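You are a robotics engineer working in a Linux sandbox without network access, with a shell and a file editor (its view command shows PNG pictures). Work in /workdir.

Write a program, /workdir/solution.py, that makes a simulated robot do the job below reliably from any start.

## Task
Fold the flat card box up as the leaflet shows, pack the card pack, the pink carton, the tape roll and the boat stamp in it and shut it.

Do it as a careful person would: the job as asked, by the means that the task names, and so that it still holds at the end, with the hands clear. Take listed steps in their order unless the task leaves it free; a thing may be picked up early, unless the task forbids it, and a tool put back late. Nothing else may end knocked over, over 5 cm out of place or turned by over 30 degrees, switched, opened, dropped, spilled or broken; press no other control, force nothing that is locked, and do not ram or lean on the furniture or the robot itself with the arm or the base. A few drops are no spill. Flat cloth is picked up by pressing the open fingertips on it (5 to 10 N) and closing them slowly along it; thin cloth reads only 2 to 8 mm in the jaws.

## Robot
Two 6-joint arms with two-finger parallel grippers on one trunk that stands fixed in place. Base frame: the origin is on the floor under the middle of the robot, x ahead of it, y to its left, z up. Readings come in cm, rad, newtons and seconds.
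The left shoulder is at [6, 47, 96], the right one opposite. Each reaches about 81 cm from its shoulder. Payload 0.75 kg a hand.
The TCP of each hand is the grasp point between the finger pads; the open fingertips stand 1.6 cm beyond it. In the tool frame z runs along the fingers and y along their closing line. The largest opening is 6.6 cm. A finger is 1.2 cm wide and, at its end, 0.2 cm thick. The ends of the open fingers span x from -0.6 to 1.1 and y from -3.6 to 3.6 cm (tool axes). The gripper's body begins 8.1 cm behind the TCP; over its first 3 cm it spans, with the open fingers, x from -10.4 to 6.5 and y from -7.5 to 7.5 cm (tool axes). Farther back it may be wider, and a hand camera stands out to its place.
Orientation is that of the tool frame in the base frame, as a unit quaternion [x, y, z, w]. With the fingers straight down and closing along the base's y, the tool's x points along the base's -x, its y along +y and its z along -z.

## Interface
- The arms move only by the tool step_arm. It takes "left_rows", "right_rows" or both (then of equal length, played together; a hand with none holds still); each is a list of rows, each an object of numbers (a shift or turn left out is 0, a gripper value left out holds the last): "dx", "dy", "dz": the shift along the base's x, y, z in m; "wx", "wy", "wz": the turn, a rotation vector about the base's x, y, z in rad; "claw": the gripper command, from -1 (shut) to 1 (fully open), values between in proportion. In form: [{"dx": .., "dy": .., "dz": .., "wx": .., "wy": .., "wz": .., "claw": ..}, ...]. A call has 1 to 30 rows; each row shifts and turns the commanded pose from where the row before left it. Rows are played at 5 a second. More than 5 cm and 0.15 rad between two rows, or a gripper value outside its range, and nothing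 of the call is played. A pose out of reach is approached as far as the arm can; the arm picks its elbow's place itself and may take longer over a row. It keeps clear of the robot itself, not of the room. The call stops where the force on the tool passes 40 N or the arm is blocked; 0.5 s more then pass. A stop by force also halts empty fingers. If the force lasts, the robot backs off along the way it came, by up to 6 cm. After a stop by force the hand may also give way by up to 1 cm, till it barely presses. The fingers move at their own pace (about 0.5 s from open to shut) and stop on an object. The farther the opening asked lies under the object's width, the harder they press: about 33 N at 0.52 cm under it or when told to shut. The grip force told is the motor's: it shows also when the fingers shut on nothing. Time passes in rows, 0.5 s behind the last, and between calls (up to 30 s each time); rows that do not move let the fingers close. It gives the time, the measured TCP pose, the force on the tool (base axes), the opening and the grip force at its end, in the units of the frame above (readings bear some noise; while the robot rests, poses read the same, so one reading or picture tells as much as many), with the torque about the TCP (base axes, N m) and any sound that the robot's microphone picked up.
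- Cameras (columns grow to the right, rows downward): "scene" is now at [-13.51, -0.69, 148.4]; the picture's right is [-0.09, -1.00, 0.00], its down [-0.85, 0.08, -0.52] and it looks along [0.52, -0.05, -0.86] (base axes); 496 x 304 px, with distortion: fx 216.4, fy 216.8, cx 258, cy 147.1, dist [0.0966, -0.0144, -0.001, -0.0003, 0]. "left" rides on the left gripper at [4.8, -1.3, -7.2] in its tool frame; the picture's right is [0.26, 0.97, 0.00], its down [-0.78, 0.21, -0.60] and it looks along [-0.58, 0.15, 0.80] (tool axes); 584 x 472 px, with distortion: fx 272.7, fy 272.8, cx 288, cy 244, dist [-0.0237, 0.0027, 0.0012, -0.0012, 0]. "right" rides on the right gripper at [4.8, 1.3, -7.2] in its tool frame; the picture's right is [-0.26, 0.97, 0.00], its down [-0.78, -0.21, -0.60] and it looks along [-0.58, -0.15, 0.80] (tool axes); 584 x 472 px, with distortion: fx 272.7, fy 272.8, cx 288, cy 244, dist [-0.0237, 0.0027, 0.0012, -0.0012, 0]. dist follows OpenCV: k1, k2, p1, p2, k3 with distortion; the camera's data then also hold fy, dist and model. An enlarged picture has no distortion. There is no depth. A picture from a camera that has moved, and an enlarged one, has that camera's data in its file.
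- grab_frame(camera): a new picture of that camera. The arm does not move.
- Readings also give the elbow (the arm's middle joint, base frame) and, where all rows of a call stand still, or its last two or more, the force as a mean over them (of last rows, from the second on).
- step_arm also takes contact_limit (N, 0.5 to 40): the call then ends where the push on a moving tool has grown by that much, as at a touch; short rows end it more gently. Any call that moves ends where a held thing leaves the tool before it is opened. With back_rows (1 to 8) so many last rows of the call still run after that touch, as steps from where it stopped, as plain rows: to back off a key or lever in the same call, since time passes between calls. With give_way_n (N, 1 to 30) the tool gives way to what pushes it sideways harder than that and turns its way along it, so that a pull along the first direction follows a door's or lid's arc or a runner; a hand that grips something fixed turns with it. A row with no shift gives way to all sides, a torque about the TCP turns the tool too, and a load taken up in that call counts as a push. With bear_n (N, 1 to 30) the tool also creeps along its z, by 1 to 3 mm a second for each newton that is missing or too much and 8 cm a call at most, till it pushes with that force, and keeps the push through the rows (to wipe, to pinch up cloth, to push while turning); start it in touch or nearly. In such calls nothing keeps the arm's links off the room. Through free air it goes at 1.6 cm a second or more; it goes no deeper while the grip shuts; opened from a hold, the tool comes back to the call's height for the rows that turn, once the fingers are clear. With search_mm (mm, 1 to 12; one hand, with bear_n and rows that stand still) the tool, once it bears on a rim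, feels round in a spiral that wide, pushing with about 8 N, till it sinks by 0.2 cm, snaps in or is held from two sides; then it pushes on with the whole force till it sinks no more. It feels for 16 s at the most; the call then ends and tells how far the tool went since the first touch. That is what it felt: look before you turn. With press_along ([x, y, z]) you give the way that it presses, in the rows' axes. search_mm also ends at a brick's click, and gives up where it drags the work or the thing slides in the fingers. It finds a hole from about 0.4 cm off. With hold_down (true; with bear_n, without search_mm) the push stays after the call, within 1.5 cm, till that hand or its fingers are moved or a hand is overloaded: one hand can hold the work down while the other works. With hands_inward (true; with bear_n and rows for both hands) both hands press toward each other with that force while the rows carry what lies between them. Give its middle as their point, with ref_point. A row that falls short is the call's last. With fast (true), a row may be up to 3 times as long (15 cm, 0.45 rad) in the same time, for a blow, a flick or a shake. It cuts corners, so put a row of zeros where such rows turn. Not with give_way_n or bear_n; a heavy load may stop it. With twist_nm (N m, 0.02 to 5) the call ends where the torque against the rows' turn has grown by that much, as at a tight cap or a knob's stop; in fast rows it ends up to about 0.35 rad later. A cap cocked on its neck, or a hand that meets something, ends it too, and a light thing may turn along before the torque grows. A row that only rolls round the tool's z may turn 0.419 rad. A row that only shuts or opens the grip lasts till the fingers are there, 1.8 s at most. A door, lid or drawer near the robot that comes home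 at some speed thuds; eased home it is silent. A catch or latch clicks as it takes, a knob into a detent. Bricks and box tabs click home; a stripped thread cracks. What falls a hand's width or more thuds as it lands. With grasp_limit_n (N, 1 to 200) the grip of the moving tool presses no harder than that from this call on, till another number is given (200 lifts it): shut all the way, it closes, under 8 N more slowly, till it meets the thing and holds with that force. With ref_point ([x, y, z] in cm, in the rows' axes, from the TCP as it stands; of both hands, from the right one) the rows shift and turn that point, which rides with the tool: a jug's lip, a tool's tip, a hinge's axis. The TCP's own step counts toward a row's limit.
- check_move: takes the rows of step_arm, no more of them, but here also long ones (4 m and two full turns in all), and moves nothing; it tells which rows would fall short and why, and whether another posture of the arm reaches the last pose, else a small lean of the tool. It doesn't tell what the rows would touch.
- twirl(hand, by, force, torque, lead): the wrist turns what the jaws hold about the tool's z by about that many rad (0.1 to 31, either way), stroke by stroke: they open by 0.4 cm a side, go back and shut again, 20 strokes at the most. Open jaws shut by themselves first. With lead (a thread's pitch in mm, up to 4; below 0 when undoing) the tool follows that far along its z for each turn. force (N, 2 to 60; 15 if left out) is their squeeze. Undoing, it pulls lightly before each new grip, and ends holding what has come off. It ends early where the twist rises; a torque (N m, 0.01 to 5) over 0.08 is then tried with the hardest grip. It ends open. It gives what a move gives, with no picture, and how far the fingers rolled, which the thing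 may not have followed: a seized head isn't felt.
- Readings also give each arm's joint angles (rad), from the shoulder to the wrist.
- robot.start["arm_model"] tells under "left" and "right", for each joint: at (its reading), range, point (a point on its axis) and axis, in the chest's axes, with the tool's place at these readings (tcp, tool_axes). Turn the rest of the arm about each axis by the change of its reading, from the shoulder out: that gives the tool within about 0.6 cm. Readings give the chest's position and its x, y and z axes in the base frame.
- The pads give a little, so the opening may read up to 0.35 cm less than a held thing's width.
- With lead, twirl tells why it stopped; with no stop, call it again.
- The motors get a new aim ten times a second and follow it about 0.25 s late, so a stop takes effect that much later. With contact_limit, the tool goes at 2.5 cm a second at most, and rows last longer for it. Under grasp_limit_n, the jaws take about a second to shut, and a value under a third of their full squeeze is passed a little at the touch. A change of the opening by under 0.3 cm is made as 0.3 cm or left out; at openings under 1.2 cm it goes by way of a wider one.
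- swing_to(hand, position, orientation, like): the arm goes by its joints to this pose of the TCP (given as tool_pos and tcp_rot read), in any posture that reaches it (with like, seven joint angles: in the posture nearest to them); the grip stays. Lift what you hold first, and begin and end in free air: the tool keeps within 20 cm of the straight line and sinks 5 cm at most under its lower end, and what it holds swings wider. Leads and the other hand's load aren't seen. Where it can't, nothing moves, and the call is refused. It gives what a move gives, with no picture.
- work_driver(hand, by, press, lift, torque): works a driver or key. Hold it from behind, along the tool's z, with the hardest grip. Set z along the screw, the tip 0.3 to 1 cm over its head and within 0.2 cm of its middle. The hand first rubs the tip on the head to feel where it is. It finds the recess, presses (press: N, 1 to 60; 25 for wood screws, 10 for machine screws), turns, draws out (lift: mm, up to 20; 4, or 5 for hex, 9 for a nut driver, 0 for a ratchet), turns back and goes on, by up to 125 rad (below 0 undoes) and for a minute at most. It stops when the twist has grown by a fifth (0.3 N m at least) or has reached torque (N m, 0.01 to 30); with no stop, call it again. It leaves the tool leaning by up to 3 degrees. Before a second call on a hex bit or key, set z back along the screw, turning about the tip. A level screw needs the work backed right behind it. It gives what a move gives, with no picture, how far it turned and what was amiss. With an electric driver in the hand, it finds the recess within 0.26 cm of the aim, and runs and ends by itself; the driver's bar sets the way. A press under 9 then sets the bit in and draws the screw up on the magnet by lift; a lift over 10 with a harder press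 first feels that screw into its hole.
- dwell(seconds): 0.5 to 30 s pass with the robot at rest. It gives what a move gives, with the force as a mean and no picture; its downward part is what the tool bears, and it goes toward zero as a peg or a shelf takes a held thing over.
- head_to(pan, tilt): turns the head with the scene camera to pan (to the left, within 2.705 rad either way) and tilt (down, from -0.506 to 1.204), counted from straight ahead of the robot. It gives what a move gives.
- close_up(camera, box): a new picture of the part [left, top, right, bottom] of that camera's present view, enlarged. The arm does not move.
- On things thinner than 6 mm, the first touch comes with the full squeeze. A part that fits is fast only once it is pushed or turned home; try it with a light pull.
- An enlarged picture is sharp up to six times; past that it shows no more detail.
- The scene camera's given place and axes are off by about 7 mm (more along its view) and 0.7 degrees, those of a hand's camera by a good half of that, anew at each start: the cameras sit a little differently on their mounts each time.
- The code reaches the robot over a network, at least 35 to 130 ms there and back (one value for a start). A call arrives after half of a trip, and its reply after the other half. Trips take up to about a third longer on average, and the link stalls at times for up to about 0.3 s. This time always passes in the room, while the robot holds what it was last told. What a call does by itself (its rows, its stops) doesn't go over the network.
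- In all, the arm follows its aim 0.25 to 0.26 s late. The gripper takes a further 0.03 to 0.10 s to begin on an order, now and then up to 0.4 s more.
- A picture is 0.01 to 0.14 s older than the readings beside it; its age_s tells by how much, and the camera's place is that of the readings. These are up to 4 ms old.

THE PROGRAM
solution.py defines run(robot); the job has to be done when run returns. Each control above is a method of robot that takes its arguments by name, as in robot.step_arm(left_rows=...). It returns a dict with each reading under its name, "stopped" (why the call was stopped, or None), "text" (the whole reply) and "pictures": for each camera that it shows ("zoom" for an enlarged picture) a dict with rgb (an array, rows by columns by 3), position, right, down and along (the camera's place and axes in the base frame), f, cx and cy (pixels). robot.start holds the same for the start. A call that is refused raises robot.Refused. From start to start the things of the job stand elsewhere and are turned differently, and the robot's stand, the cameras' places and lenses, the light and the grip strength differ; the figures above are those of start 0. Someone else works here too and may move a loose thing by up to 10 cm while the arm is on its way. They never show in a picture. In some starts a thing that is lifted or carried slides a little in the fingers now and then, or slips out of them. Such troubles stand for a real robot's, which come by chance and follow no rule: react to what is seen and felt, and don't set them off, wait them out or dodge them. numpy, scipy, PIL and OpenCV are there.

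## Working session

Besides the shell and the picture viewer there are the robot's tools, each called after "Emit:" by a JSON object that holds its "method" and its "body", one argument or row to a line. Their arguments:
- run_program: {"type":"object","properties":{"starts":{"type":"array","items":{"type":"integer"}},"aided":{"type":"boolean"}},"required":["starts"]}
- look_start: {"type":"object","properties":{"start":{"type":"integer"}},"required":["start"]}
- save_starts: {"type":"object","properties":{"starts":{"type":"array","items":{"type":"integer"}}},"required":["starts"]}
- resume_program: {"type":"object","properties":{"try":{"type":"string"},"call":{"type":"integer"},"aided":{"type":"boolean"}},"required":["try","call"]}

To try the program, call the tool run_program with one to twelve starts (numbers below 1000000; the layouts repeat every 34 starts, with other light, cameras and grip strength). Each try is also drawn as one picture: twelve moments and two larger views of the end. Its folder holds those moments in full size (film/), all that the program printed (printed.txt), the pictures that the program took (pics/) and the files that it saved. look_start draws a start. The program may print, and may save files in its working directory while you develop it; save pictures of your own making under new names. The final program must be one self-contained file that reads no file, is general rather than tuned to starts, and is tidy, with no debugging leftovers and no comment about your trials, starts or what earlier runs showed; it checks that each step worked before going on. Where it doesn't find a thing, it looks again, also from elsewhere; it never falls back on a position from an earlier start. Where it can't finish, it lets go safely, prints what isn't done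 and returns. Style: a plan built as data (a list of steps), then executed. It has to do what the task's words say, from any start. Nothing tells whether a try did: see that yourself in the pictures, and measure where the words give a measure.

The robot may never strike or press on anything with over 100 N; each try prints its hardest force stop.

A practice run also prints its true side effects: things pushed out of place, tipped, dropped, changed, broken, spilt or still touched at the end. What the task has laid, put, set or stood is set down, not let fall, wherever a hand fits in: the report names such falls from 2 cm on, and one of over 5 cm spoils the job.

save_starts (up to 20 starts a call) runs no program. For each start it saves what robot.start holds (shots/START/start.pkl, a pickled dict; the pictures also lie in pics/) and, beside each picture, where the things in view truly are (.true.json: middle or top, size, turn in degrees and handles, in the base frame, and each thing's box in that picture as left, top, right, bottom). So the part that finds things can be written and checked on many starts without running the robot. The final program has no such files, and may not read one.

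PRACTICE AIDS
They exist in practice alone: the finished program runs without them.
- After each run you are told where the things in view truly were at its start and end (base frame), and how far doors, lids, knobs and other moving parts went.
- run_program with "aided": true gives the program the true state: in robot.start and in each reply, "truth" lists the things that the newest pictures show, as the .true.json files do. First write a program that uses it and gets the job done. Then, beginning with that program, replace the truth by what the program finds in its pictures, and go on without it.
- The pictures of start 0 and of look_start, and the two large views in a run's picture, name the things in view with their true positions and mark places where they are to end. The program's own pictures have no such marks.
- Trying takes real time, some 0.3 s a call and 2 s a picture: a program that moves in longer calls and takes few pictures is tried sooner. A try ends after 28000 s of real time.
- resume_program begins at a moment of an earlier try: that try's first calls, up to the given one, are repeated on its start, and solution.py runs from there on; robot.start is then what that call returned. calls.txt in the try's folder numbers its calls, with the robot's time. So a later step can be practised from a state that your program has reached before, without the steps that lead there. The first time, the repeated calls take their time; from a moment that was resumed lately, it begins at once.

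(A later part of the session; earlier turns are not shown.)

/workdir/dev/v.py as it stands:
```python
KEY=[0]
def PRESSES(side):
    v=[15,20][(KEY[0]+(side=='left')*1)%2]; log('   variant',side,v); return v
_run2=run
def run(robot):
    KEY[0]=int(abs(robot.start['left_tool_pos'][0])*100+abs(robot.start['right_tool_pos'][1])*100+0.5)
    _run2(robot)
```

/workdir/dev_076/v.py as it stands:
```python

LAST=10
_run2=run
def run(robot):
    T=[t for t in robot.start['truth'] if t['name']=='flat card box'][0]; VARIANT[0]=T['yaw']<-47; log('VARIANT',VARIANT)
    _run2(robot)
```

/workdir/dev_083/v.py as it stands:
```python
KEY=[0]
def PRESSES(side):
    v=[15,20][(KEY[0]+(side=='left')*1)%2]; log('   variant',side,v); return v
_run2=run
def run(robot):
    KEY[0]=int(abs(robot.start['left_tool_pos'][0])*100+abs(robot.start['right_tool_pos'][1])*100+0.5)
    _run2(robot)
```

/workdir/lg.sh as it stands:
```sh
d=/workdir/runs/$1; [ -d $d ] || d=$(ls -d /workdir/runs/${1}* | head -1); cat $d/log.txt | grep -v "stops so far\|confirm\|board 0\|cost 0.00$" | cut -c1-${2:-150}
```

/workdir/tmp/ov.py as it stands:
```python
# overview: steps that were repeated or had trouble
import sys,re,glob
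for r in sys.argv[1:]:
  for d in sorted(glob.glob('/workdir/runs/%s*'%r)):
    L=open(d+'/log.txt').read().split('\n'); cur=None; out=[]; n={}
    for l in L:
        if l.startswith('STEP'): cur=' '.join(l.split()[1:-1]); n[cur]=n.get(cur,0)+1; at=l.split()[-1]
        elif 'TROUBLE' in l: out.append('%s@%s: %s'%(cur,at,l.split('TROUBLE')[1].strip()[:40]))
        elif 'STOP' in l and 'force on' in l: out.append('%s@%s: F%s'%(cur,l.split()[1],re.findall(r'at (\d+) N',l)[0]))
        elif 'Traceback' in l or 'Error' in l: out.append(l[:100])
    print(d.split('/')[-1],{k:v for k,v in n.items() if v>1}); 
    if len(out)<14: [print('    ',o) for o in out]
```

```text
truly, at the start (base frame, cm): flat card box middle [35.2, 11.8, 74.1], turned -28.0 degrees; card pack middle [57.8, -4.3, 75.7], turned -39.0 degrees; flat card box inside top [35.3, 11.9, 74.3], turned -28.0 degrees; pink carton middle [64.4, -10.5, 75.7], turned -50.0 degrees; tape roll middle [50.9, -10.9, 75.7], turned 137.0 degrees; boat stamp middle [57.1, -16.7, 75.7], turned -33.0 degrees; flat card box left side middle [25.6, 16.9, 74.1], turned to 0.0 degrees (shut 90.0, open 0.0); flat card box front wall middle [31.0, 4.0, 74.1], turned to -0.0 degrees (shut 90.0, open 0.0); flat card box back wall middle [39.3, 19.6, 74.1], turned to -0.0 degrees (shut 90.0, open 0.0); flat card box wall top middle [29.8, 1.8, 74.1], turned to -0.0 degrees (shut 90.0, open 0.0); flat card box left front ear middle [21.4, 8.9, 74.1], turned to -0.0 degrees (shut 90.0, open 0.0); flat card box left back ear middle [29.8, 24.6, 74.1], turned to 0.0 degrees (shut 90.0, open 0.0); flat card box right side middle [44.7, 6.7, 74.1], turned to 0.0 degrees (shut 90.0, open 0.0); flat card box inner wall middle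 [28.7, -0.3, 74.1], turned to 0.0 degrees (shut 90.0, open 0.0); flat card box right front ear middle [40.4, -1.3, 74.1], turned to -0.0 degrees (shut 90.0, open 0.0); flat card box right back ear middle [48.8, 14.4, 74.1], turned to 0.0 degrees (shut 90.0, open 0.0)
truly, at the end (base frame, cm): flat card box middle [34.5, 1.6, 74.1], turned -8.0 degrees; flat card box inside top [34.5, 1.8, 74.3], turned -8.0 degrees; flat card box wall top middle [33.7, -4.7, 78.5], turned to 83.8 degrees (shut 90.0, open 0.0); flat card box front wall middle [33.6, -5.0, 76.3], turned to 89.3 degrees (shut 90.0, open 0.0); flat card box left front ear middle [27.8, -3.9, 76.3], turned to 89.5 degrees (shut 90.0, open 0.0); flat card box inner wall middle [33.7, -4.3, 76.4], turned to 95.2 degrees (shut 90.0, open 0.0); striped hand towel middle [29.0, 66.1, 75.7], its own corners [[32.5, 55.5, 74.3], [21.1, 64.1, 74.1], [29.4, 71.5, 79.1], [36.8, 68.2, 74.1]], 36% lying open; flat card box back wall middle [35.4, 8.3, 76.3], turned to 87.3 degrees (shut 90.0, open 0.0); flat card box lid flap middle [33.8, -3.9, 76.2], turned to 84.2 degrees (shut 90.0, open 0.0); card box leaflet middle [62.9, 42.2, 87.3], turned -58.0 degrees; flat card box left lid wing middle [26.6, 3.2, 76.6], turned to 96.2 degrees (shut 90.0, open 0.0); flat card box lid middle [34.6, 2.3, 78.2], turned to 95.3 degrees (shut 90.0, open 0.0); flat card box left side middle [25.9, 2.8, 76.3], turned to 89.7 degrees (shut 90.0, open 0.0); flat card box right side middle [43.0, 0.5, 76.3], turned to 91.7 degrees (shut 90.0, open 0.0); flat card box right lid wing middle [42.5, 1.1, 76.6], turned to 96.1 degrees (shut 90.0, open 0.0); goods board middle [56.8, -10.5, 74.4], turned -44.0 degrees
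truly, parts that move: flat card box left side turns from 90 (shut) to 0 (open) degrees: 0 at the start, -0.1 to 159.7 on the way, 89.7 at the end; flat card box front wall turns from 90 (shut) to 0 (open) degrees: -0 at the start, -0.7 to 90.9 on the way, 89.3 at the end; flat card box back wall turns from 90 (shut) to 0 (open) degrees: -0 at the start, -0 to 90.7 on the way, 87.3 at the end; flat card box wall top turns from 90 (shut) to 0 (open) degrees: -0 at the start, -1.4 to 98.5 on the way, 83.8 at the end; flat card box left front ear turns from 90 (shut) to 0 (open) degrees: -0 at the start, -77.3 to 172 on the way, 89.5 at the end; flat card box left back ear turns from 90 (shut) to 0 (open) degrees: 0 at the start, -77.3 to 172 on the way, 89.4 at the end; flat card box right side turns from 90 (shut) to 0 (open) degrees: 0 at the start, 0 to 162.1 on the way, 91.7 at the end; flat card box inner wall turns from 90 (shut) to 0 (open) degrees: 0 at the start, -1.5 to 109.5 on the way, 95.2 at the end
The box is folded, packed and shut.

start 53: the program ran to its end; ended at 2197 s after 1101 calls; force stops 0; side effects: none; picture: runs/084_start53/film.png
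truly, at the start (base frame, cm): flat card box middle [37.5, 11.1, 74.1], turned -45.0 degrees; card pack middle [57.6, -2.0, 75.7], turned -50.0 degrees; flat card box inside top [37.6, 11.2, 74.3], turned -45.0 degrees; pink carton middle [62.9, -9.3, 75.7], turned -61.0 degrees; tape roll middle [49.6, -7.1, 75.7], turned 126.0 degrees; boat stamp middle [54.6, -14.0, 75.7], turned -44.0 degrees; flat card box left back ear middle [36.1, 25.0, 74.1], turned to 0.0 degrees (shut 90.0, open 0.0); flat card box back wall middle [43.7, 17.3, 74.1], turned to -0.0 degrees (shut 90.0, open 0.0); flat card box left side middle [29.9, 18.8, 74.1], turned to 0.0 degrees (shut 90.0, open 0.0); flat card box left lid wing middle [43.0, 30.3, 74.1], turned to 0.0 degrees (shut 90.0, open 0.0); flat card box lid middle [49.7, 23.2, 74.1], turned to -0.0 degrees (shut 90.0, open 0.0); flat card box front wall middle [31.2, 4.9, 74.1], turned to -0.0 degrees (shut 90.0, open 0.0); flat card box left front ear middle [23.4, 12.5, 74.1], turned to -0.0 degrees (shut 90.0, open 0.0); flat card box right front ear middle [38.6, -2.9, 74.1], turned to -0.0 degrees (shut 90.0, open 0.0); flat card box right back ear middle [51.3, 9.6, 74.1], turned to 0.0 degrees (shut 90.0, open 0.0); flat card box right side middle [45.1, 3.4, 74.1], turned to 0.0 degrees (shut 90.0, open 0.0)
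truly, at the end (base frame, cm): flat card box middle [34.2, 1.6, 74.1], turned -9.0 degrees; flat card box inside top [34.2, 1.8, 74.3], turned -9.0 degrees; flat card box wall top middle [33.2, -4.7, 78.5], turned to 84.8 degrees (shut 90.0, open 0.0); flat card box front wall middle [33.2, -5.0, 76.3], turned to 89.4 degrees (shut 90.0, open 0.0); flat card box inner wall middle [33.3, -4.3, 76.4], turned to 95.0 degrees (shut 90.0, open 0.0); flat card box left front ear middle [27.4, -3.8, 76.3], turned to 89.5 degrees (shut 90.0, open 0.0); striped hand towel middle [29.0, 66.1, 75.7], its own corners [[32.5, 55.5, 74.3], [21.1, 64.1, 74.1], [29.4, 71.5, 79.1], [36.8, 68.2, 74.1]], 36% lying open; flat card box back wall middle [35.3, 8.3, 76.3], turned to 87.3 degrees (shut 90.0, open 0.0); flat card box lid flap middle [33.4, -3.9, 76.1], turned to 83.0 degrees (shut 90.0, open 0.0); flat card box left lid wing middle [26.3, 3.3, 76.5], turned to 95.6 degrees (shut 90.0, open 0.0); card box leaflet middle [66.0, 40.0, 87.3], turned -45.0 degrees; flat card box lid middle [34.3, 2.3, 78.1], turned to 95.5 degrees (shut 90.0, open 0.0); flat card box left side middle [25.7, 2.9, 76.3], turned to 89.7 degrees (shut 90.0, open 0.0); flat card box right side middle [42.8, 0.3, 76.3], turned to 89.7 degrees (shut 90.0, open 0.0); flat card box right lid wing middle [42.3, 0.9, 76.5], turned to 94.9 degrees (shut 90.0, open 0.0); goods board middle [55.4, -8.0, 74.4], turned -56.0 degrees
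truly, parts that move: flat card box left back ear turns from 90 (shut) to 0 (open) degrees: 0 at the start, -78.8 to 172 on the way, 89.3 at the end; flat card box back wall turns from 90 (shut) to 0 (open) degrees: -0 at the start, -0.2 to 90.6 on the way, 87.3 at the end; flat card box left side turns from 90 (shut) to 0 (open) degrees: 0 at the start, -0.1 to 161.6 on the way, 89.7 at the end; flat card box left lid wing turns from 90 (shut) to 0 (open) degrees: 0 at the start, 0 to 172 on the way, 95.6 at the end; flat card box lid turns from 90 (shut) to 0 (open) degrees: -0 at the start, -8.7 to 95.5 on the way, 95.5 at the end; flat card box front wall turns from 90 (shut) to 0 (open) degrees: -0 at the start, -2.6 to 90.8 on the way, 89.4 at the end; flat card box left front ear turns from 90 (shut) to 0 (open) degrees: -0 at the start, -78.9 to 172 on the way, 89.5 at the end; flat card box right front ear turns from 90 (shut) to 0 (open) degrees: -0 at the start, -78.8 to 172 on the way, 89.5 at the end
The box is folded, packed and shut.

start 57: the program ran to its end; ended at 2094 s after 1055 calls; force stops 1, the hardest at 40 N; side effects: none; picture: runs/084_start57/film.png
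truly, at the start (base frame, cm): flat card box middle [35.6, 13.8, 74.1], turned -55.0 degrees; card pack middle [58.4, -1.3, 75.7], turned -49.0 degrees; flat card box inside top [35.8, 13.9, 74.3], turned -55.0 degrees; pink carton middle [63.8, -8.5, 75.7], turned -60.0 degrees; tape roll middle [50.5, -6.7, 75.7], turned 127.0 degrees; boat stamp middle [55.7, -13.4, 75.7], turned -43.0 degrees; flat card box front wall middle [28.4, 8.8, 74.1], turned to -0.0 degrees (shut 90.0, open 0.0); flat card box wall top middle [26.4, 7.3, 74.1], turned to -0.0 degrees (shut 90.0, open 0.0); flat card box inner wall middle [24.4, 5.9, 74.1], turned to 0.0 degrees (shut 90.0, open 0.0); flat card box right front ear middle [34.4, -0.2, 74.1], turned to -0.0 degrees (shut 90.0, open 0.0); flat card box left front ear middle [22.1, 17.5, 74.1], turned to -0.0 degrees (shut 90.0, open 0.0); flat card box left side middle [29.4, 22.7, 74.1], turned to 0.0 degrees (shut 90.0, open 0.0); goods board middle [56.5, -7.1, 74.4], turned -53.0 degrees; flat card box right side middle [41.8, 5.0, 74.1], turned to 0.0 degrees (shut 90.0, open 0.0); flat card box back wall middle [42.9, 18.9, 74.1], turned to -0.0 degrees (shut 90.0, open 0.0); flat card box left back ear middle [36.6, 27.7, 74.1], turned to 0.0 degrees (shut 90.0, open 0.0)
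truly, at the end (base frame, cm): flat card box middle [34.3, 2.1, 74.1], turned -8.0 degrees; flat card box inside top [34.3, 2.2, 74.3], turned -8.0 degrees; flat card box wall top middle [33.4, -4.2, 78.5], turned to 87.3 degrees (shut 90.0, open 0.0); flat card box back wall middle [35.3, 8.8, 76.3], turned to 87.5 degrees (shut 90.0, open 0.0); flat card box front wall middle [33.3, -4.5, 76.3], turned to 89.3 degrees (shut 90.0, open 0.0); striped hand towel middle [29.0, 66.1, 75.7], its own corners [[32.5, 55.5, 74.3], [21.1, 64.1, 74.1], [29.4, 71.5, 79.1], [36.8, 68.2, 74.1]], 36% lying open; flat card box left front ear middle [27.5, -3.4, 76.3], turned to 89.5 degrees (shut 90.0, open 0.0); flat card box inner wall middle [33.4, -3.8, 76.4], turned to 91.8 degrees (shut 90.0, open 0.0); flat card box lid flap middle [33.5, -3.4, 76.1], turned to 84.2 degrees (shut 90.0, open 0.0); card box leaflet middle [64.5, 41.0, 87.3], turned -45.0 degrees; flat card box left lid wing middle [26.4, 3.7, 76.5], turned to 95.3 degrees (shut 90.0, open 0.0); flat card box lid middle [34.4, 2.8, 78.1], turned to 95.4 degrees (shut 90.0, open 0.0); flat card box left side middle [25.7, 3.3, 76.3], turned to 89.7 degrees (shut 90.0, open 0.0); flat card box right side middle [42.9, 0.8, 76.3], turned to 89.7 degrees (shut 90.0, open 0.0); flat card box right lid wing middle [42.3, 1.4, 76.5], turned to 96.1 degrees (shut 90.0, open 0.0); goods board middle [56.2, -7.4, 74.4], turned -54.0 degrees
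truly, parts that move: flat card box front wall turns from 90 (shut) to 0 (open) degrees: -0 at the start, -3.4 to 90.6 on the way, 89.3 at the end; flat card box wall top turns from 90 (shut) to 0 (open) degrees: -0 at the start, -1.4 to 98 on the way, 87.3 at the end; flat card box inner wall turns from 90 (shut) to 0 (open) degrees: 0 at the start, -1.5 to 100.5 on the way, 91.8 at the end; flat card box right front ear turns from 90 (shut) to 0 (open) degrees: -0 at the start, -78.8 to 172 on the way, 89.5 at the end; flat card box left front ear turns from 90 (shut) to 0 (open) degrees: -0 at the start, -75.5 to 172 on the way, 89.5 at the end; flat card box left side turns from 90 (shut) to 0 (open) degrees: 0 at the start, -0.1 to 159.1 on the way, 89.7 at the end; flat card box right side turns from 90 (shut) to 0 (open) degrees: 0 at the start, 0 to 161.8 on the way, 89.7 at the end; flat card box back wall turns from 90 (shut) to 0 (open) degrees: -0 at the start, -0.2 to 90.7 on the way, 87.5 at the end
The box is folded, packed and shut.

start 44: the program ran to its end; ended at 2371 s after 1182 calls; force stops 1, the hardest at 40 N; side effects: none; picture: runs/084_start44/film.png
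truly, at the start (base frame, cm): flat card box middle [29.2, 25.7, 74.1], turned -50.0 degrees; card pack middle [51.8, 7.4, 75.7], turned -57.0 degrees; flat card box inside top [29.3, 25.8, 74.3], turned -50.0 degrees; pink carton middle [56.2, -0.4, 75.7], turned -68.0 degrees; tape roll middle [43.2, 3.2, 75.7], turned 119.0 degrees; boat stamp middle [47.4, -4.2, 75.7], turned -51.0 degrees; flat card box right side middle [36.2, 17.4, 74.1], turned to 0.0 degrees (shut 90.0, open 0.0); flat card box back wall middle [35.9, 31.3, 74.1], turned to -0.0 degrees (shut 90.0, open 0.0); flat card box right back ear middle [42.8, 23.1, 74.1], turned to 0.0 degrees (shut 90.0, open 0.0); goods board middle [49.1, 1.9, 74.4], turned -61.0 degrees; flat card box front wall middle [22.4, 20.0, 74.1], turned to -0.0 degrees (shut 90.0, open 0.0); flat card box right front ear middle [29.2, 11.6, 74.1], turned to -0.0 degrees (shut 90.0, open 0.0); flat card box lid middle [42.3, 36.7, 74.1], turned to -0.0 degrees (shut 90.0, open 0.0); flat card box wall top middle [20.5, 18.4, 74.1], turned to -0.0 degrees (shut 90.0, open 0.0); flat card box right lid wing middle [48.8, 29.4, 74.1], turned to 0.0 degrees (shut 90.0, open 0.0); flat card box left side middle [22.2, 33.9, 74.1], turned to 0.0 degrees (shut 90.0, open 0.0)
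truly, at the end (base frame, cm): flat card box middle [41.7, 22.6, 74.1], turned -11.0 degrees; flat card box left back ear middle [36.8, 30.1, 76.3], turned to 89.3 degrees (shut 90.0, open 0.0); flat card box left lid wing middle [33.9, 24.6, 76.7], turned to 95.7 degrees (shut 90.0, open 0.0); flat card box left side middle [33.2, 24.3, 76.3], turned to 89.7 degrees (shut 90.0, open 0.0); flat card box back wall middle [43.0, 29.3, 76.3], turned to 87.2 degrees (shut 90.0, open 0.0); flat card box lid middle [41.9, 23.3, 78.3], turned to 94.4 degrees (shut 90.0, open 0.0); flat card box left front ear middle [34.7, 17.6, 76.3], turned to 89.5 degrees (shut 90.0, open 0.0); flat card box wall top middle [40.5, 16.4, 78.5], turned to 80.7 degrees (shut 90.0, open 0.0); flat card box lid flap middle [40.7, 17.2, 76.4], turned to 85.2 degrees (shut 90.0, open 0.0); flat card box inner wall middle [40.6, 16.8, 76.4], turned to 98.2 degrees (shut 90.0, open 0.0); flat card box front wall middle [40.5, 16.1, 76.3], turned to 89.4 degrees (shut 90.0, open 0.0); flat card box right lid wing middle [49.7, 21.6, 76.7], turned to 94.9 degrees (shut 90.0, open 0.0); flat card box right side middle [50.2, 21.0, 76.3], turned to 89.7 degrees (shut 90.0, open 0.0); card box leaflet middle [56.5, 57.4, 87.3], turned -55.0 degrees
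truly, parts that move: flat card box right side turns from 90 (shut) to 0 (open) degrees: 0 at the start, 0 to 161.1 on the way, 89.7 at the end; flat card box back wall turns from 90 (shut) to 0 (open) degrees: -0 at the start, -0 to 90.7 on the way, 87.2 at the end; flat card box right back ear turns from 90 (shut) to 0 (open) degrees: 0 at the start, -78.8 to 172.1 on the way, 89.3 at the end; flat card box front wall turns from 90 (shut) to 0 (open) degrees: -0 at the start, -0.8 to 90.6 on the way, 89.4 at the end; flat card box right front ear turns from 90 (shut) to 0 (open) degrees: -0 at the start, -71.8 to 172 on the way, 89.5 at the end; flat card box lid turns from 90 (shut) to 0 (open) degrees: -0 at the start, -6.9 to 94.4 on the way, 94.4 at the end; flat card box wall top turns from 90 (shut) to 0 (open) degrees: -0 at the start, -0.6 to 93.1 on the way, 80.7 at the end; flat card box right lid wing turns from 90 (shut) to 0 (open) degrees: 0 at the start, 0 to 172 on the way, 94.9 at the end
The box is folded, packed and shut.

start 35: the program ran to its end; ended at 1988 s after 1056 calls; force stops 1, the hardest at 40 N; side effects: none; picture: runs/084_start35/film.png
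truly, at the start (base frame, cm): flat card box middle [37.4, 11.7, 74.1], turned -44.0 degrees; card pack middle [59.2, -4.0, 75.7], turned -43.0 degrees; flat card box inside top [37.5, 11.8, 74.3], turned -44.0 degrees; pink carton middle [65.4, -10.5, 75.7], turned -54.0 degrees; tape roll middle [52.0, -10.2, 75.7], turned 133.0 degrees; boat stamp middle [57.8, -16.4, 75.7], turned -37.0 degrees; flat card box front wall middle [31.3, 5.4, 74.1], turned to -0.0 degrees (shut 90.0, open 0.0); flat card box left front ear middle [23.4, 12.8, 74.1], turned to -0.0 degrees (shut 90.0, open 0.0); flat card box wall top middle [29.5, 3.6, 74.1], turned to -0.0 degrees (shut 90.0, open 0.0); flat card box inner wall middle [27.8, 1.9, 74.1], turned to 0.0 degrees (shut 90.0, open 0.0); flat card box left side middle [29.7, 19.3, 74.1], turned to 0.0 degrees (shut 90.0, open 0.0); flat card box right front ear middle [38.8, -2.3, 74.1], turned to -0.0 degrees (shut 90.0, open 0.0); flat card box right side middle [45.2, 4.2, 74.1], turned to 0.0 degrees (shut 90.0, open 0.0); flat card box back wall middle [43.6, 18.0, 74.1], turned to -0.0 degrees (shut 90.0, open 0.0); flat card box left back ear middle [35.8, 25.5, 74.1], turned to 0.0 degrees (shut 90.0, open 0.0); flat card box right back ear middle [51.3, 10.5, 74.1], turned to 0.0 degrees (shut 90.0, open 0.0)
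truly, at the end (base frame, cm): flat card box middle [34.7, 2.4, 74.1], turned -15.0 degrees; flat card box inside top [34.7, 2.6, 74.3], turned -15.0 degrees; flat card box wall top middle [33.1, -3.7, 78.5], turned to 81.2 degrees (shut 90.0, open 0.0); flat card box back wall middle [36.4, 9.0, 76.3], turned to 87.3 degrees (shut 90.0, open 0.0); striped hand towel middle [29.0, 66.1, 75.7], its own corners [[32.5, 55.5, 74.3], [21.1, 64.1, 74.1], [29.4, 71.5, 79.1], [36.8, 68.2, 74.1]], 36% lying open; flat card box front wall middle [33.0, -4.1, 76.3], turned to 89.4 degrees (shut 90.0, open 0.0); flat card box inner wall middle [33.2, -3.4, 76.4], turned to 97.8 degrees (shut 90.0, open 0.0); flat card box left front ear middle [27.3, -2.2, 76.3], turned to 89.5 degrees (shut 90.0, open 0.0); flat card box lid flap middle [33.3, -2.9, 76.2], turned to 84.3 degrees (shut 90.0, open 0.0); flat card box left lid wing middle [27.0, 4.9, 76.6], turned to 94.9 degrees (shut 90.0, open 0.0); flat card box left side middle [26.3, 4.6, 76.3], turned to 89.7 degrees (shut 90.0, open 0.0); flat card box lid middle [34.8, 3.1, 78.2], turned to 95.3 degrees (shut 90.0, open 0.0); card box leaflet middle [68.4, 41.3, 87.3], turned -41.0 degrees; flat card box right side middle [43.1, 0.2, 76.3], turned to 89.7 degrees (shut 90.0, open 0.0); flat card box right lid wing middle [42.7, 0.9, 76.6], turned to 93.0 degrees (shut 90.0, open 0.0); goods board middle [56.7, -10.1, 74.4], turned -40.0 degrees
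truly, parts that move: flat card box front wall turns from 90 (shut) to 0 (open) degrees: -0 at the start, -3.4 to 92.1 on the way, 89.4 at the end; flat card box left front ear turns from 90 (shut) to 0 (open) degrees: -0 at the start, -77.4 to 172.1 on the way, 89.5 at the end; flat card box wall top turns from 90 (shut) to 0 (open) degrees: -0 at the start, -1.1 to 96.9 on the way, 81.2 at the end; flat card box inner wall turns from 90 (shut) to 0 (open) degrees: 0 at the start, -1.3 to 108.9 on the way, 97.8 at the end; flat card box left side turns from 90 (shut) to 0 (open) degrees: 0 at the start, -0.1 to 159.9 on the way, 89.7 at the end; flat card box right front ear turns from 90 (shut) to 0 (open) degrees: -0 at the start, -78.9 to 172 on the way, 89.6 at the end; flat card box right side turns from 90 (shut) to 0 (open) degrees: 0 at the start, 0 to 161.8 on the way, 89.7 at the end; flat card box back wall turns from 90 (shut) to 0 (open) degrees: -0 at the start, -0.1 to 90.6 on the way, 87.3 at the end
The box is folded, packed and shut.

start 38: the program ran to its end; ended at 2411 s after 1235 calls; force stops 0; side effects: none; picture: runs/084_start38/film.png
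truly, at the start (base frame, cm): flat card box middle [37.5, 10.2, 74.1], turned -24.0 degrees; card pack middle [61.4, -4.0, 75.7], turned -66.0 degrees; flat card box inside top [37.5, 10.3, 74.3], turned -24.0 degrees; pink carton middle [64.5, -12.5, 75.7], turned -77.0 degrees; tape roll middle [52.3, -6.8, 75.7], turned 110.0 degrees; boat stamp middle [55.2, -14.8, 75.7], turned -60.0 degrees; flat card box right front ear middle [43.6, -2.5, 74.1], turned to -0.0 degrees (shut 90.0, open 0.0); flat card box inner wall middle [31.8, -2.4, 74.1], turned to 0.0 degrees (shut 90.0, open 0.0); flat card box left side middle [27.6, 14.6, 74.1], turned to 0.0 degrees (shut 90.0, open 0.0); flat card box left front ear middle [23.9, 6.4, 74.1], turned to -0.0 degrees (shut 90.0, open 0.0); goods board middle [57.9, -9.0, 74.4], turned -70.0 degrees; flat card box wall top middle [32.8, -0.1, 74.1], turned to -0.0 degrees (shut 90.0, open 0.0); flat card box front wall middle [33.8, 2.1, 74.1], turned to -0.0 degrees (shut 90.0, open 0.0); flat card box left back ear middle [31.3, 22.6, 74.1], turned to 0.0 degrees (shut 90.0, open 0.0); flat card box back wall middle [41.1, 18.2, 74.1], turned to -0.0 degrees (shut 90.0, open 0.0); flat card box right side middle [47.3, 5.7, 74.1], turned to 0.0 degrees (shut 90.0, open 0.0)
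truly, at the end (base frame, cm): flat card box middle [35.3, 1.6, 74.1], turned -10.0 degrees; flat card box inside top [35.3, 1.8, 74.3], turned -10.0 degrees; flat card box wall top middle [34.2, -4.6, 78.5], turned to 85.8 degrees (shut 90.0, open 0.0); flat card box back wall middle [36.5, 8.3, 76.3], turned to 87.3 degrees (shut 90.0, open 0.0); flat card box front wall middle [34.1, -4.9, 76.3], turned to 89.4 degrees (shut 90.0, open 0.0); striped hand towel middle [29.0, 66.1, 75.7], its own corners [[32.5, 55.5, 74.3], [21.1, 64.1, 74.1], [29.4, 71.5, 79.1], [36.8, 68.2, 74.1]], 36% lying open; flat card box inner wall middle [34.2, -4.3, 76.4], turned to 94.5 degrees (shut 90.0, open 0.0); flat card box left front ear middle [28.3, -3.6, 76.3], turned to 89.5 degrees (shut 90.0, open 0.0); flat card box lid flap middle [34.3, -3.8, 76.1], turned to 82.6 degrees (shut 90.0, open 0.0); flat card box left lid wing middle [27.4, 3.6, 76.5], turned to 94.6 degrees (shut 90.0, open 0.0); flat card box left side middle [26.8, 3.2, 76.3], turned to 89.8 degrees (shut 90.0, open 0.0); flat card box lid middle [35.4, 2.3, 78.1], turned to 95.5 degrees (shut 90.0, open 0.0); card box leaflet middle [66.9, 40.2, 87.3], turned -60.0 degrees; flat card box right side middle [43.8, 0.1, 76.3], turned to 89.8 degrees (shut 90.0, open 0.0); flat card box right lid wing middle [43.3, 0.7, 76.5], turned to 95.8 degrees (shut 90.0, open 0.0); goods board middle [57.1, -9.5, 74.4], turned -73.0 degrees
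truly, parts that move: flat card box right front ear turns from 90 (shut) to 0 (open) degrees: -0 at the start, -78.8 to 172 on the way, 89.5 at the end; flat card box inner wall turns from 90 (shut) to 0 (open) degrees: 0 at the start, -1.5 to 108.9 on the way, 94.5 at the end; flat card box left side turns from 90 (shut) to 0 (open) degrees: 0 at the start, 0 to 161.7 on the way, 89.8 at the end; flat card box left front ear turns from 90 (shut) to 0 (open) degrees: -0 at the start, -78.9 to 172 on the way, 89.5 at the end; flat card box wall top turns from 90 (shut) to 0 (open) degrees: -0 at the start, -1.4 to 98.6 on the way, 85.8 at the end; flat card box front wall turns from 90 (shut) to 0 (open) degrees: -0 at the start, -1.4 to 91 on the way, 89.4 at the end; flat card box left back ear turns from 90 (shut) to 0 (open) degrees: 0 at the start, -78.8 to 172.1 on the way, 89.7 at the end; flat card box back wall turns from 90 (shut) to 0 (open) degrees: -0 at the start, -0.6 to 90.7 on the way, 87.3 at the end
The box is folded, packed and shut.

start 41: the program ran to its end; ended at 2629 s after 1311 calls; force stops 1, the hardest at 40 N; side effects: none; picture: runs/084_start41/film.png
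truly, at the start (base frame, cm): flat card box middle [33.6, 13.1, 74.1], turned -50.0 degrees; card pack middle [57.0, -3.7, 75.7], turned -38.0 degrees; flat card box inside top [33.8, 13.2, 74.3], turned -50.0 degrees; pink carton middle [63.7, -9.8, 75.7], turned -49.0 degrees; tape roll middle [50.3, -10.4, 75.7], turned 138.0 degrees; boat stamp middle [56.5, -16.1, 75.7], turned -32.0 degrees; flat card box front wall middle [26.8, 7.5, 74.1], turned to -0.0 degrees (shut 90.0, open 0.0); flat card box right side middle [40.5, 4.8, 74.1], turned to 0.0 degrees (shut 90.0, open 0.0); flat card box wall top middle [24.9, 5.9, 74.1], turned to -0.0 degrees (shut 90.0, open 0.0); flat card box back wall middle [40.5, 18.7, 74.1], turned to -0.0 degrees (shut 90.0, open 0.0); flat card box right front ear middle [33.5, -1.0, 74.1], turned to -0.0 degrees (shut 90.0, open 0.0); flat card box inner wall middle [23.0, 4.4, 74.1], turned to 0.0 degrees (shut 90.0, open 0.0); flat card box left side middle [26.8, 21.5, 74.1], turned to 0.0 degrees (shut 90.0, open 0.0); flat card box right back ear middle [47.3, 10.4, 74.1], turned to 0.0 degrees (shut 90.0, open 0.0); flat card box left front ear middle [19.8, 15.7, 74.1], turned to -0.0 degrees (shut 90.0, open 0.0); flat card box left back ear middle [33.5, 27.0, 74.1], turned to 0.0 degrees (shut 90.0, open 0.0)
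truly, at the end (base frame, cm): flat card box middle [34.6, 2.8, 74.1], turned -13.0 degrees; flat card box inside top [34.6, 3.0, 74.3], turned -13.0 degrees; flat card box back wall middle [36.1, 9.4, 76.3], turned to 87.3 degrees (shut 90.0, open 0.0); flat card box wall top middle [33.1, -3.4, 78.5], turned to 83.4 degrees (shut 90.0, open 0.0); striped hand towel middle [29.0, 66.1, 75.7], its own corners [[32.5, 55.5, 74.3], [21.1, 64.1, 74.1], [29.4, 71.5, 79.1], [36.8, 68.2, 74.1]], 36% lying open; flat card box front wall middle [33.1, -3.7, 76.3], turned to 89.3 degrees (shut 90.0, open 0.0); flat card box inner wall middle [33.2, -3.0, 76.4], turned to 95.6 degrees (shut 90.0, open 0.0); flat card box left front ear middle [27.4, -2.1, 76.3], turned to 89.5 degrees (shut 90.0, open 0.0); flat card box lid flap middle [33.3, -2.6, 76.2], turned to 84.2 degrees (shut 90.0, open 0.0); flat card box left lid wing middle [26.8, 5.1, 76.6], turned to 95.1 degrees (shut 90.0, open 0.0); card box leaflet middle [63.5, 44.4, 87.3], turned -35.0 degrees; flat card box left side middle [26.1, 4.7, 76.3], turned to 89.7 degrees (shut 90.0, open 0.0); flat card box lid middle [34.7, 3.5, 78.2], turned to 95.3 degrees (shut 90.0, open 0.0); flat card box right side middle [43.0, 0.9, 76.3], turned to 89.7 degrees (shut 90.0, open 0.0); flat card box right lid wing middle [42.6, 1.5, 76.6], turned to 94.0 degrees (shut 90.0, open 0.0); goods board middle [56.1, -9.5, 74.4], turned -46.0 degrees
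truly, parts that move: flat card box front wall turns from 90 (shut) to 0 (open) degrees: -0 at the start, -4.1 to 90.6 on the way, 89.3 at the end; flat card box right side turns from 90 (shut) to 0 (open) degrees: 0 at the start, 0 to 161.9 on the way, 89.7 at the end; flat card box wall top turns from 90 (shut) to 0 (open) degrees: -0 at the start, -1.9 to 97.4 on the way, 83.4 at the end; flat card box back wall turns from 90 (shut) to 0 (open) degrees: -0 at the start, -0.8 to 90.7 on the way, 87.3 at the end; flat card box right front ear turns from 90 (shut) to 0 (open) degrees: -0 at the start, -78.9 to 172 on the way, 89.5 at the end; flat card box inner wall turns from 90 (shut) to 0 (open) degrees: 0 at the start, -2.9 to 109.5 on the way, 95.6 at the end; flat card box left side turns from 90 (shut) to 0 (open) degrees: 0 at the start, -0.1 to 159.7 on the way, 89.7 at the end; flat card box right back ear turns from 90 (shut) to 0 (open) degrees: 0 at the start, -78.9 to 172 on the way, 89.4 at the end
Letting go: there is no room for the hands.
Letting go: the card isn't in the right hand's jaws.
Letting go: there is no room to move the box.
The box is folded, packed and shut.
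```

```bash
cd /workdir; rm -rf dev_084; cp -r dev dev_084; python3 tmp/ov.py 084; ./lg.sh 084_start10 170 | head -120
```

```text
084_start10 {'fold in the right back ear': 6, "push the box off the board's place": 6}
     lift the right side@85: F40
     lift the right side@77: the hands were stopped
     stand up the left side@274: F40
     fold in the right back ear@672: every try to fold in the right back ear 
     push the box off the board's place@726: the box isn't shut
     push the box off the board's place@729: the box isn't shut
     push the box off the board's place@732: the box isn't shut
     push the box off the board's place@735: the box isn't shut
     push the box off the board's place@738: the box isn't shut
     push the box off the board's place@741: the box isn't shut
     push the box off the board's place@741: every try to push the box off the board'
084_start29 {}
084_start30 {'fold in the left back ear': 2, 'fold in the right back ear': 2, 'roll the front wall and lock its tabs': 2, 'put the board back': 2}
     lift the right side@87: F40
     lift the right side@79: the hands were stopped
     fold in the right back ear@500: F40
     fold in the right back ear@469: the left hand was stopped
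     roll the front wall and lock its tabs@762: F40
     roll the front wall and lock its tabs@717: the right hand was stopped
084_start31 {}
     stand up the left side@244: F40
084_start32 {}
084_start33 {}
     stand up the left side@244: F40
084_start35 {}
     stand up the left side@206: F40
084_start38 {'fold in the left back ear': 2, 'fold in the right back ear': 2}
084_start41 {'lift the left side': 2}
     lift the left side@102: there is no room for the hands
     lift the left side@237: the card isn't in the right hand's jaws
     stand up the right side@306: there is no room to move the box
     stand up the left side@413: F40
084_start44 {}
     stand up the left side@266: F40
084_start53 {}
084_start57 {}
     stand up the left side@207: F40
   blank [28.06 26.68 74.14] -49.14009391523838 0.7783936653693672
   wall 60.5 0.24278747
   calib 14 14 [ 1.11 -0.72  0.31]
   calib 16 16 [-0.23 -0.3  -0.75]
   calib 16 16 [-0.03  0.03 -0.09]
   wall 61.5 0.2410746
STEP draw the board with the goods out of the way 52
   good 56 card pack 0.97 [51.5  7.4 74.9] 303 err [-0.3  0.   0. ] 0
   good 58 pink carton 0.91 [55.9 -0.4 74.9] 294 err [-0.3 -0.   0. ] 2
   good 60 tape roll 0.84 [42.9  3.2 74.9] 0 err [-0.3 -0.   0. ] -29
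   good 62 boat stamp 0.96 [47.1 -4.2 74.9] 309 err [-0.3 -0.   0. ] 0
   drag [  8. -11.   0.] -0.0 [0.18 0.   0.  ] ((0, 0, 2, 3, 0), None)
  look 77 0.72 [28.9 25.7] -50 err [-0.3 -0. ] 0 
STEP lift the right side 77
  bring [32.48  5.94] -52 cost 0.02
   STOP 85 stopped in row 4 (left hand): the force on the tool passed its limit at 40 N (the readings
  TROUBLE the hands were stopped
  look 94 0.71 [29.4 23.9] -50 err [-0.3  0. ] 1 rs:1 ls:1
  bring [32.48  5.94] -52 cost 0.02
  look 110 0.69 [32.2  8.5] -54 err [-0.2  0. ] 0 rs:2 ls:1
  bring [32.48  5.94] -52 cost 0.02
  look 135 0.69 [32.6  5.8] -54 err [-0.2  0.1] 0 rs:2 ls:1
   cost 0.02 [0.   0.02 0.  ] ((0, 1), (-6, 4, 0, 0, 135))
  look 157 0.69 [32.6  5.9] -54 err [-0.2  0.1] -0 rs:45
STEP lift the left side 157
  bring [34.37  7.16] -50 cost 0.38
   carry right 0.23 2 2
  look 170 0.70 [33.9  7.4] -50 err [-0.3  0. ] -0 rs:44 ls:1
   cost 0.44 [0.4  0.   0.21] ((-30, 1), (-10.4, 4, 0, 0, 180))
  look 196 0.52 [33.7  7.5] -49 err [-0.2  0. ] 1 rs:45 ls:23
STEP stand up the right side 196
  bring [39.3  10.03] -54 cost 0.33
   carry right 0.36 3 3
  look 209 0.53 [38.4 10.4] -54 err [-0.3  0. ] 0 rs:42 ls:23
   cost 0.33 [0.23 0.1  0.  ] ((3, 30, 25, 15, -1), (-3, 0, 15, 90, 135))
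  look 246 0.63 [38.4 10.5] -54 err [-0.2  0.1] -0 rs:88 rfe:-38 rbe:-40 ls:24
STEP stand up the left side 246
   cost 0.42 [0.25 0.17 0.05] ((0, 15, 25, 15, 1), (3, -4, 15, 225, 45))
   STOP 274 stopped in row 17 (left hand): the force on the tool passed its limit at 40 N (the reading
  look 282 0.69 [38.5 10.4] -55 err [-0.3  0.1] 0 rs:88 ls:89 lfe:-39 lbe:-39
STEP fold in the right front ear 282
   cost 0.44 [0.39 0.05 0.  ] ((10, 0, 1), (-5, 10, 0, 0, 45))
  look 316 0.65 [38.5 10.4] -55 err [-0.2  0. ] 0 rs:86 rfe:91 ls:88
STEP fold in the left back ear 316
   cost 0.35 [0.3  0.05 0.  ] ((30, 0, -1), (5, -14, 0, 0, 0))
  look 353 0.74 [38.4 10.3] -55 err [-0.3  0.1] 0 rs:86 ls:82 lbe:91
STEP fold in the left front ear 353
  bring [40.33 13.93] 42 cost 0.49
   carry left 0.00 10 10
  look 368 0.76 [40.6 13.9] 39 err [-0.3  0.1] 0 rs:87 ls:84
   cost 0.52 [0.47 0.05 0.  ] ((0, 10, 1), (5, 10, 0, 0, 45))
  look 408 0.74 [40.7 14.3] 41 err [-0.2  0.1] 0 rs:88 ls:79 lfe:92
STEP fold in the right back ear 408
   cost 0.28 [0.   0.28 0.  ] ((0, 0, -1), (-5, -10, 30, 225, 0))
  look 451 0.76 [38.  12.9] 55 err [-0.3  0.1] 0 rs:90 rbe:-17 ls:79
STEP fold in the right back ear 451
  bring [40.33 13.93] 42 cost 0.26
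   carry left 0.00 3 3
  look 464 0.76 [39.9 13.8] 43 err [-0.2  0.1] 0 rs:90 ls:79
   cost 0.25 [0.   0.25 0.  ] ((0, 0, -1), (-5, -14, 15, 225, 0))
  look 502 0.75 [36.7 11.6] 57 err [-0.3 -0. ] 0 rs:89 rbe:-16 ls:79
  look 505 0.76 [36.7 11.6] 57 err [-0.3  0. ] 0 rs:90 rbe:-16 ls:79
STEP fold in the right back ear 505
  bring [40.33 13.93] 42 cost 0.26
   carry left 0.00 3 3
  look 518 0.75 [40.  13.9] 43 err [-0.2  0.1] 0 rs:91 ls:79
   cost 0.27 [0.   0.27 0.  ] ((0, 0, -1), (-5, -14, 15, 225, 0))
  look 560 0.75 [36.8 11.7] 56 err [-0.3  0. ] 0 rs:90 rbe:-15 ls:79
  look 563 0.76 [36.8 11.7] 56 err [-0.3  0. ] 0 rs:90 rbe:-16 ls:79
STEP fold in the right back ear 563
  bring [40.33 13.93] 42 cost 0.26
   carry left 0.00 3 3
  look 576 0.75 [39.9 13.6] 43 err [-0.3  0.1] 0 rs:90 ls:78
   cost 0.25 [0.   0.25 0.  ] ((0, 0, -1), (-5, -14, 15, 225, 0))
  look 616 0.75 [36.9 11.3] 56 err [-0.3  0. ] 0 rs:89 rbe:-15 ls:79
  look 619 0.75 [36.9 11.3] 56 err [-0.3  0. ] 0 rs:90 rbe:-16 ls:79
STEP fold in the right back ear 619
  bring [40.33 13.93] 42 cost 0.26
   carry left 0.00 3 3
  look 632 0.76 [39.8 13.5] 44 err [-0.3  0. ] -0 rs:90 ls:79
   cost 0.24 [0.   0.24 0.  ] ((0, 0, -1), (-5, -14, 15, 225, 0))
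  look 669 0.75 [36.7 11.2] 58 err [-0.3  0. ] -0 rs:89 rbe:-15 ls:79
  look 672 0.75 [36.7 11.3] 58 err [-0.3  0.1] -0 rs:90 rbe:-16 ls:79
STEP fold in the right back ear 672
  bring [40.33 13.93] 42 cost 0.26
   carry left 0.00 3 3
  look 685 0.76 [39.8 13.7] 43 err [-0.3  0.1] 0 rs:90 ls:79
   cost 0.25 [0.   0.25 0.  ] ((0, 0, -1), (-5, -14, 15, 225, 0))
  look 723 0.76 [36.7 11.4] 56 err [-0.3  0.1] -0 rs:90 rbe:-15 ls:79
  look 726 0.76 [36.8 11.4] 56 err [-0.2  0.1] -0 rs:90 rbe:-15 ls:78
  TROUBLE every try to fold in the right back ear has failed
STEP push the box off the board's place 726
  TROUBLE the box isn't shut
  look 729 0.76 [36.7 11.4] 56 err [-0.3  0.1] -0 
STEP push the box off the board's place 729
  TROUBLE the box isn't shut
  look 732 0.76 [36.7 11.4] 56 err [-0.3  0.1] -0 
STEP push the box off the board's place 732
  TROUBLE the box isn't shut
  look 735 0.76 [36.7 11.4] 56 err [-0.3  0.1] -0 
STEP push the box off the board's place 735
  TROUBLE the box isn't shut
  look 738 0.76 [36.7 11.4] 56 err [-0.3  0.1] -0 
STEP push the box off the board's place 738
  TROUBLE the box isn't shut
  look 741 0.76 [36.7 11.4] 56 err [-0.3  0.1] 0 
STEP push the box off the board's place 741
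  TROUBLE the box isn't shut
  look 744 0.76 [36.7 11.4] 56 err [-0.3  0.1] 0 
  TROUBLE every try to push the box off the board's place has failed
end 1405 cpu 128 {'step_arm': (518, 1025), 'head_to': (1, 1), 'grab_frame': (159, 141), 'close_up': (66, 45)}
```

```bash
cd /workdir; cat tmp/m2.py; python3 tmp/m2.py 084_start10 409 445 2>&1 | cut -c1-210
```

```text
exec(open('/workdir/tmp/v.py').read())
# compact: only rows where the named angles change by >=thr
r=sys.argv[1]; a,b=int(sys.argv[2]),int(sys.argv[3]); thr=float(sys.argv[4]) if len(sys.argv)>4 else 3
names=(sys.argv[5] if len(sys.argv)>5 else "front wall,wall top,inner wall,right front ear,left front ear,right side,left side").split(',')
last=None; ls=None
for d in data(r):
    if d['tag']=='move' and a<=d['n']<=b:
        T=d["truth"]; X=Box(*d["box"]); G=lambda p:(p-X.middle)@X.axes; V=lambda p:p@X.axes
        A=np.array([T[n]["now"] if n in T else -999 for n in names]); B=T['flat card box']; B0=globals().get('B0') or B; sh=V(np.array(B['centre'])-B0['centre'])
        if last is None or np.abs(A-last).max()>=thr or d['stop'] or ls!=list(d['hands']):
            last=A; ls=list(d['hands'])
            s=' '.join('%s %s w%.1f F%s'%(k[0],','.join('%.1f'%x for x in G(h['pose'][0]+TIP*h['pose'][1][:,2])-sh),h['w'],','.join('%d'%x for x in V(h['force']))) for k,h in d['hands'].items())
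            print(d['n'],s,'| %.1f %d %d |'%(sh[1],wrapped(B['yaw']-B0['yaw']),B['tilt']),' '.join('%.0f'%x for x in A),(d['stop'] or '')[32:50])
409 l 11.8,7.5,6.6 w0.0 F-5,9,0 | 0.0 0 0 | -0 -0 -0 91 91 86 78 
410 r -17.0,-24.6,14.7 w0.0 F-8,0,0 | 0.0 0 0 | -0 -0 -0 91 91 86 78 
418 l 11.8,7.5,3.1 w0.0 F0,1,2 | 0.0 0 0 | -0 0 0 91 91 86 78 
425 l 8.4,9.4,1.1 w0.0 F7,-6,0 | 0.3 3 0 | -0 1 0 91 91 90 78 
445 r -4.0,-11.3,6.9 w0.0 F9,2,-5 | 0.6 14 0 | -0 1 0 91 91 88 78 
```

```bash
cd /workdir; python3 tmp/m2.py 084_start10 409 445 0 "right back ear,right side,back wall,lid,right lid wing" 2>&1 | cut -c1-210; ./lg.sh 084_start44 | grep -A3 "right back ear"; n=$(./lg.sh 084_start44 | grep "STEP fold in the right back ear" | awk '{print $NF}'); python3 tmp/m2.py 084_start44 $n $((n+32)) 0 "right back ear,right side,back wall,lid,right lid wing" 2>&1 | cut -c1-210
```

```text
409 l 11.8,7.5,6.6 w0.0 F-5,9,0 | 0.0 0 0 | -39 86 3 -0 0 
410 r -17.0,-24.6,14.7 w0.0 F-8,0,0 | 0.0 0 0 | -39 86 3 -0 0 
411 r -5.2,-9.9,5.8 w0.0 F-10,-3,2 | 0.0 0 0 | -39 86 3 -0 0 
415 r -4.9,-10.0,2.8 w0.0 F-10,-2,3 | 0.0 0 0 | -39 86 3 -0 0 
416 r -4.9,-10.0,0.8 w0.0 F-8,-1,3 | 0.0 0 0 | -39 86 3 -0 0 
417 r -5.0,-10.1,0.2 w0.0 F4,2,16 | 0.0 0 0 | -39 86 3 -0 0 
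418 l 11.8,7.5,3.1 w0.0 F0,1,2 | 0.0 0 0 | -39 86 3 -0 0 
419 l 11.7,7.5,1.1 w0.0 F1,0,2 | 0.0 0 0 | -39 86 3 -0 0 
420 l 11.2,8.1,1.0 w0.0 F7,-10,-4 | 0.0 0 0 | -39 86 3 -0 0 
421 l 10.8,8.8,1.1 w0.0 F5,-10,-4 | 0.0 0 0 | -30 86 3 -0 0 
422 l 10.1,9.3,1.1 w0.0 F6,-9,-4 | 0.0 0 0 | -19 86 3 -0 0 
423 l 9.4,9.6,1.2 w0.0 F6,-8,-5 | 0.0 0 0 | -8 86 3 -0 0 
424 l 8.9,9.7,1.2 w0.0 F6,-8,1 | 0.1 0 0 | -2 86 3 -0 0 
425 l 8.4,9.4,1.1 w0.0 F7,-6,0 | 0.3 3 0 | -2 90 3 -0 0 
426 l 8.1,8.8,1.3 w0.0 F8,-4,0 | 0.6 5 0 | -2 92 3 -0 0 
427 l 7.8,8.1,1.3 w0.0 F4,1,-4 | 0.8 7 0 | -2 92 3 -0 0 
428 l 8.5,7.3,1.3 w1.8 F3,3,-4 | 0.9 10 0 | -13 92 3 -0 0 
429 l 9.9,6.5,1.6 w3.7 F5,7,-3 | 0.9 12 0 | -16 92 3 -0 0 
430 l 11.5,5.8,1.7 w5.5 F3,13,8 | 0.8 14 0 | -16 92 3 -0 0 
431 l 11.5,5.8,1.7 w5.5 F4,12,10 | 0.8 14 0 | -16 92 3 -0 0 
432 l 11.5,5.8,1.7 w5.5 F5,10,11 | 0.8 14 0 | -16 92 3 -0 0 
433 l 12.1,5.5,1.4 w5.9 F5,13,8 | 0.7 14 0 | -16 92 3 -0 0 
434 l 12.1,5.4,1.4 w5.9 F5,14,7 | 0.7 14 0 | -16 92 3 -0 0 
435 l 12.1,5.4,1.3 w5.9 F4,14,4 | 0.7 14 0 | -16 92 3 -0 0 
436 l 12.3,4.5,1.4 w5.9 F4,14,5 | 0.7 14 0 | -16 92 3 -0 0 
437 l 12.3,4.4,1.4 w5.9 F4,14,3 | 0.7 14 0 | -16 92 3 -0 0 
438 l 12.3,4.4,1.4 w5.9 F4,11,4 | 0.7 14 0 | -16 92 3 -0 0 
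439 l 12.4,3.7,1.6 w5.9 F2,12,3 | 0.7 14 0 | -16 92 3 -0 0 
440 l 12.5,3.5,1.6 w5.9 F1,13,6 | 0.7 14 0 | -16 92 3 -0 0 
441 l 12.5,3.5,1.6 w5.9 F3,8,4 | 0.7 14 0 | -16 92 3 -0 0 
442 l 11.0,2.4,1.8 w0.0 F-1,7,1 | 0.7 15 0 | -16 88 3 -0 0 
443 l 10.9,2.5,6.5 w2.0 F0,0,-6 | 0.7 15 0 | -16 88 3 -0 0 
444 l 10.7,2.4,9.5 w2.0 F0,0,-5 | 0.7 15 0 | -16 88 3 -0 0 
445 r -4.0,-11.3,6.9 w0.0 F9,2,-5 | 0.6 14 0 | -16 88 3 -0 0 
STEP fold in the right back ear 401
   cost 0.20 [0.  0.2 0. ] ((0, 0, -1), (-5, -14, 15, 225, 0))
  look 439 0.75 [40.2 13.5] 39 err [-0.3 -0. ] 0 rs:87 rbe:96 ls:79
STEP crease the front wall's top 439
402 l 11.8,7.5,6.7 w0.0 F-5,9,1 | 0.0 0 0 | -39 88 2 -0 0 
403 r -14.5,-24.5,15.2 w0.0 F-9,0,0 | 0.0 0 0 | -39 88 2 -0 0 
404 r -5.1,-13.8,5.9 w0.0 F-14,-3,1 | 0.0 0 0 | -39 88 2 -0 0 
408 r -5.0,-14.2,2.7 w0.0 F1,0,2 | 0.0 0 0 | -39 88 2 -0 0 
409 r -5.0,-14.1,0.7 w0.0 F2,0,3 | 0.0 0 0 | -39 88 2 -0 0 
410 r -5.2,-13.9,0.6 w0.0 F-2,0,1 | 0.0 0 0 | -39 88 2 -0 0 
411 r -4.7,-13.8,1.1 w0.0 F-9,-2,0 | 0.0 0 0 | -39 88 2 -0 0 
412 r -5.0,-14.1,0.5 w0.0 F11,3,-1 | 0.0 0 0 | -39 88 2 -0 0 
413 r -5.2,-14.2,0.1 w0.0 F7,1,16 | 0.0 0 0 | -39 88 2 -0 0 
414 l 12.0,7.5,3.1 w0.0 F-1,1,2 | 0.0 0 0 | -39 88 2 -0 0 
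415 l 11.9,7.5,1.1 w0.0 F2,-1,3 | 0.0 0 0 | -39 88 2 -0 0 
416 l 11.4,8.3,0.8 w0.0 F6,-10,-5 | 0.0 0 0 | -39 88 2 -0 0 
417 l 10.9,8.8,1.1 w0.0 F6,-10,-4 | 0.0 0 0 | -29 88 2 -0 0 
418 l 10.2,9.3,1.1 w0.0 F6,-9,-5 | 0.0 0 0 | -17 88 2 -0 0 
419 l 9.4,9.6,1.1 w0.0 F6,-8,-6 | 0.0 0 0 | -5 88 2 -0 0 
420 l 8.6,9.7,1.1 w0.0 F5,-8,-5 | 0.0 0 0 | 7 88 2 -0 0 
421 l 7.7,9.6,1.2 w0.0 F5,-6,-5 | 0.0 0 0 | 24 88 2 -0 0 
422 l 7.0,9.3,1.3 w0.0 F5,-5,-5 | 0.0 0 0 | 37 88 2 -0 0 
423 l 6.2,8.9,1.3 w0.0 F0,2,-4 | 0.0 0 0 | 53 88 2 -0 0 
424 l 6.4,7.7,1.5 w1.8 F0,0,-4 | 0.0 0 0 | 80 87 3 -0 0 
425 l 7.2,7.4,1.4 w3.7 F0,1,-4 | 0.0 0 0 | 88 88 3 -0 0 
426 l 8.0,6.4,1.5 w5.6 F-4,8,2 | 0.0 0 0 | 107 90 3 -0 0 
427 l 8.3,5.7,1.5 w6.0 F-2,9,3 | 0.0 0 0 | 118 90 3 -0 0 
428 l 8.6,4.9,1.4 w6.0 F-2,9,2 | 0.0 0 0 | 130 90 3 -0 0 
429 l 9.1,4.1,1.5 w6.0 F-3,8,3 | 0.0 0 0 | 140 87 3 -0 0 
430 l 8.4,3.2,1.6 w0.7 F0,5,2 | 0.1 1 0 | 172 91 3 -0 0 
431 l 8.2,3.2,6.4 w1.9 F0,0,-6 | 0.1 1 0 | 115 85 2 -0 0 
432 l 8.0,3.1,9.2 w1.9 F0,0,-4 | 0.1 1 0 | 93 85 2 -0 0 
433 r -6.1,-14.5,7.0 w0.0 F13,3,-3 | -0.0 0 0 | 93 85 2 -0 0 
```

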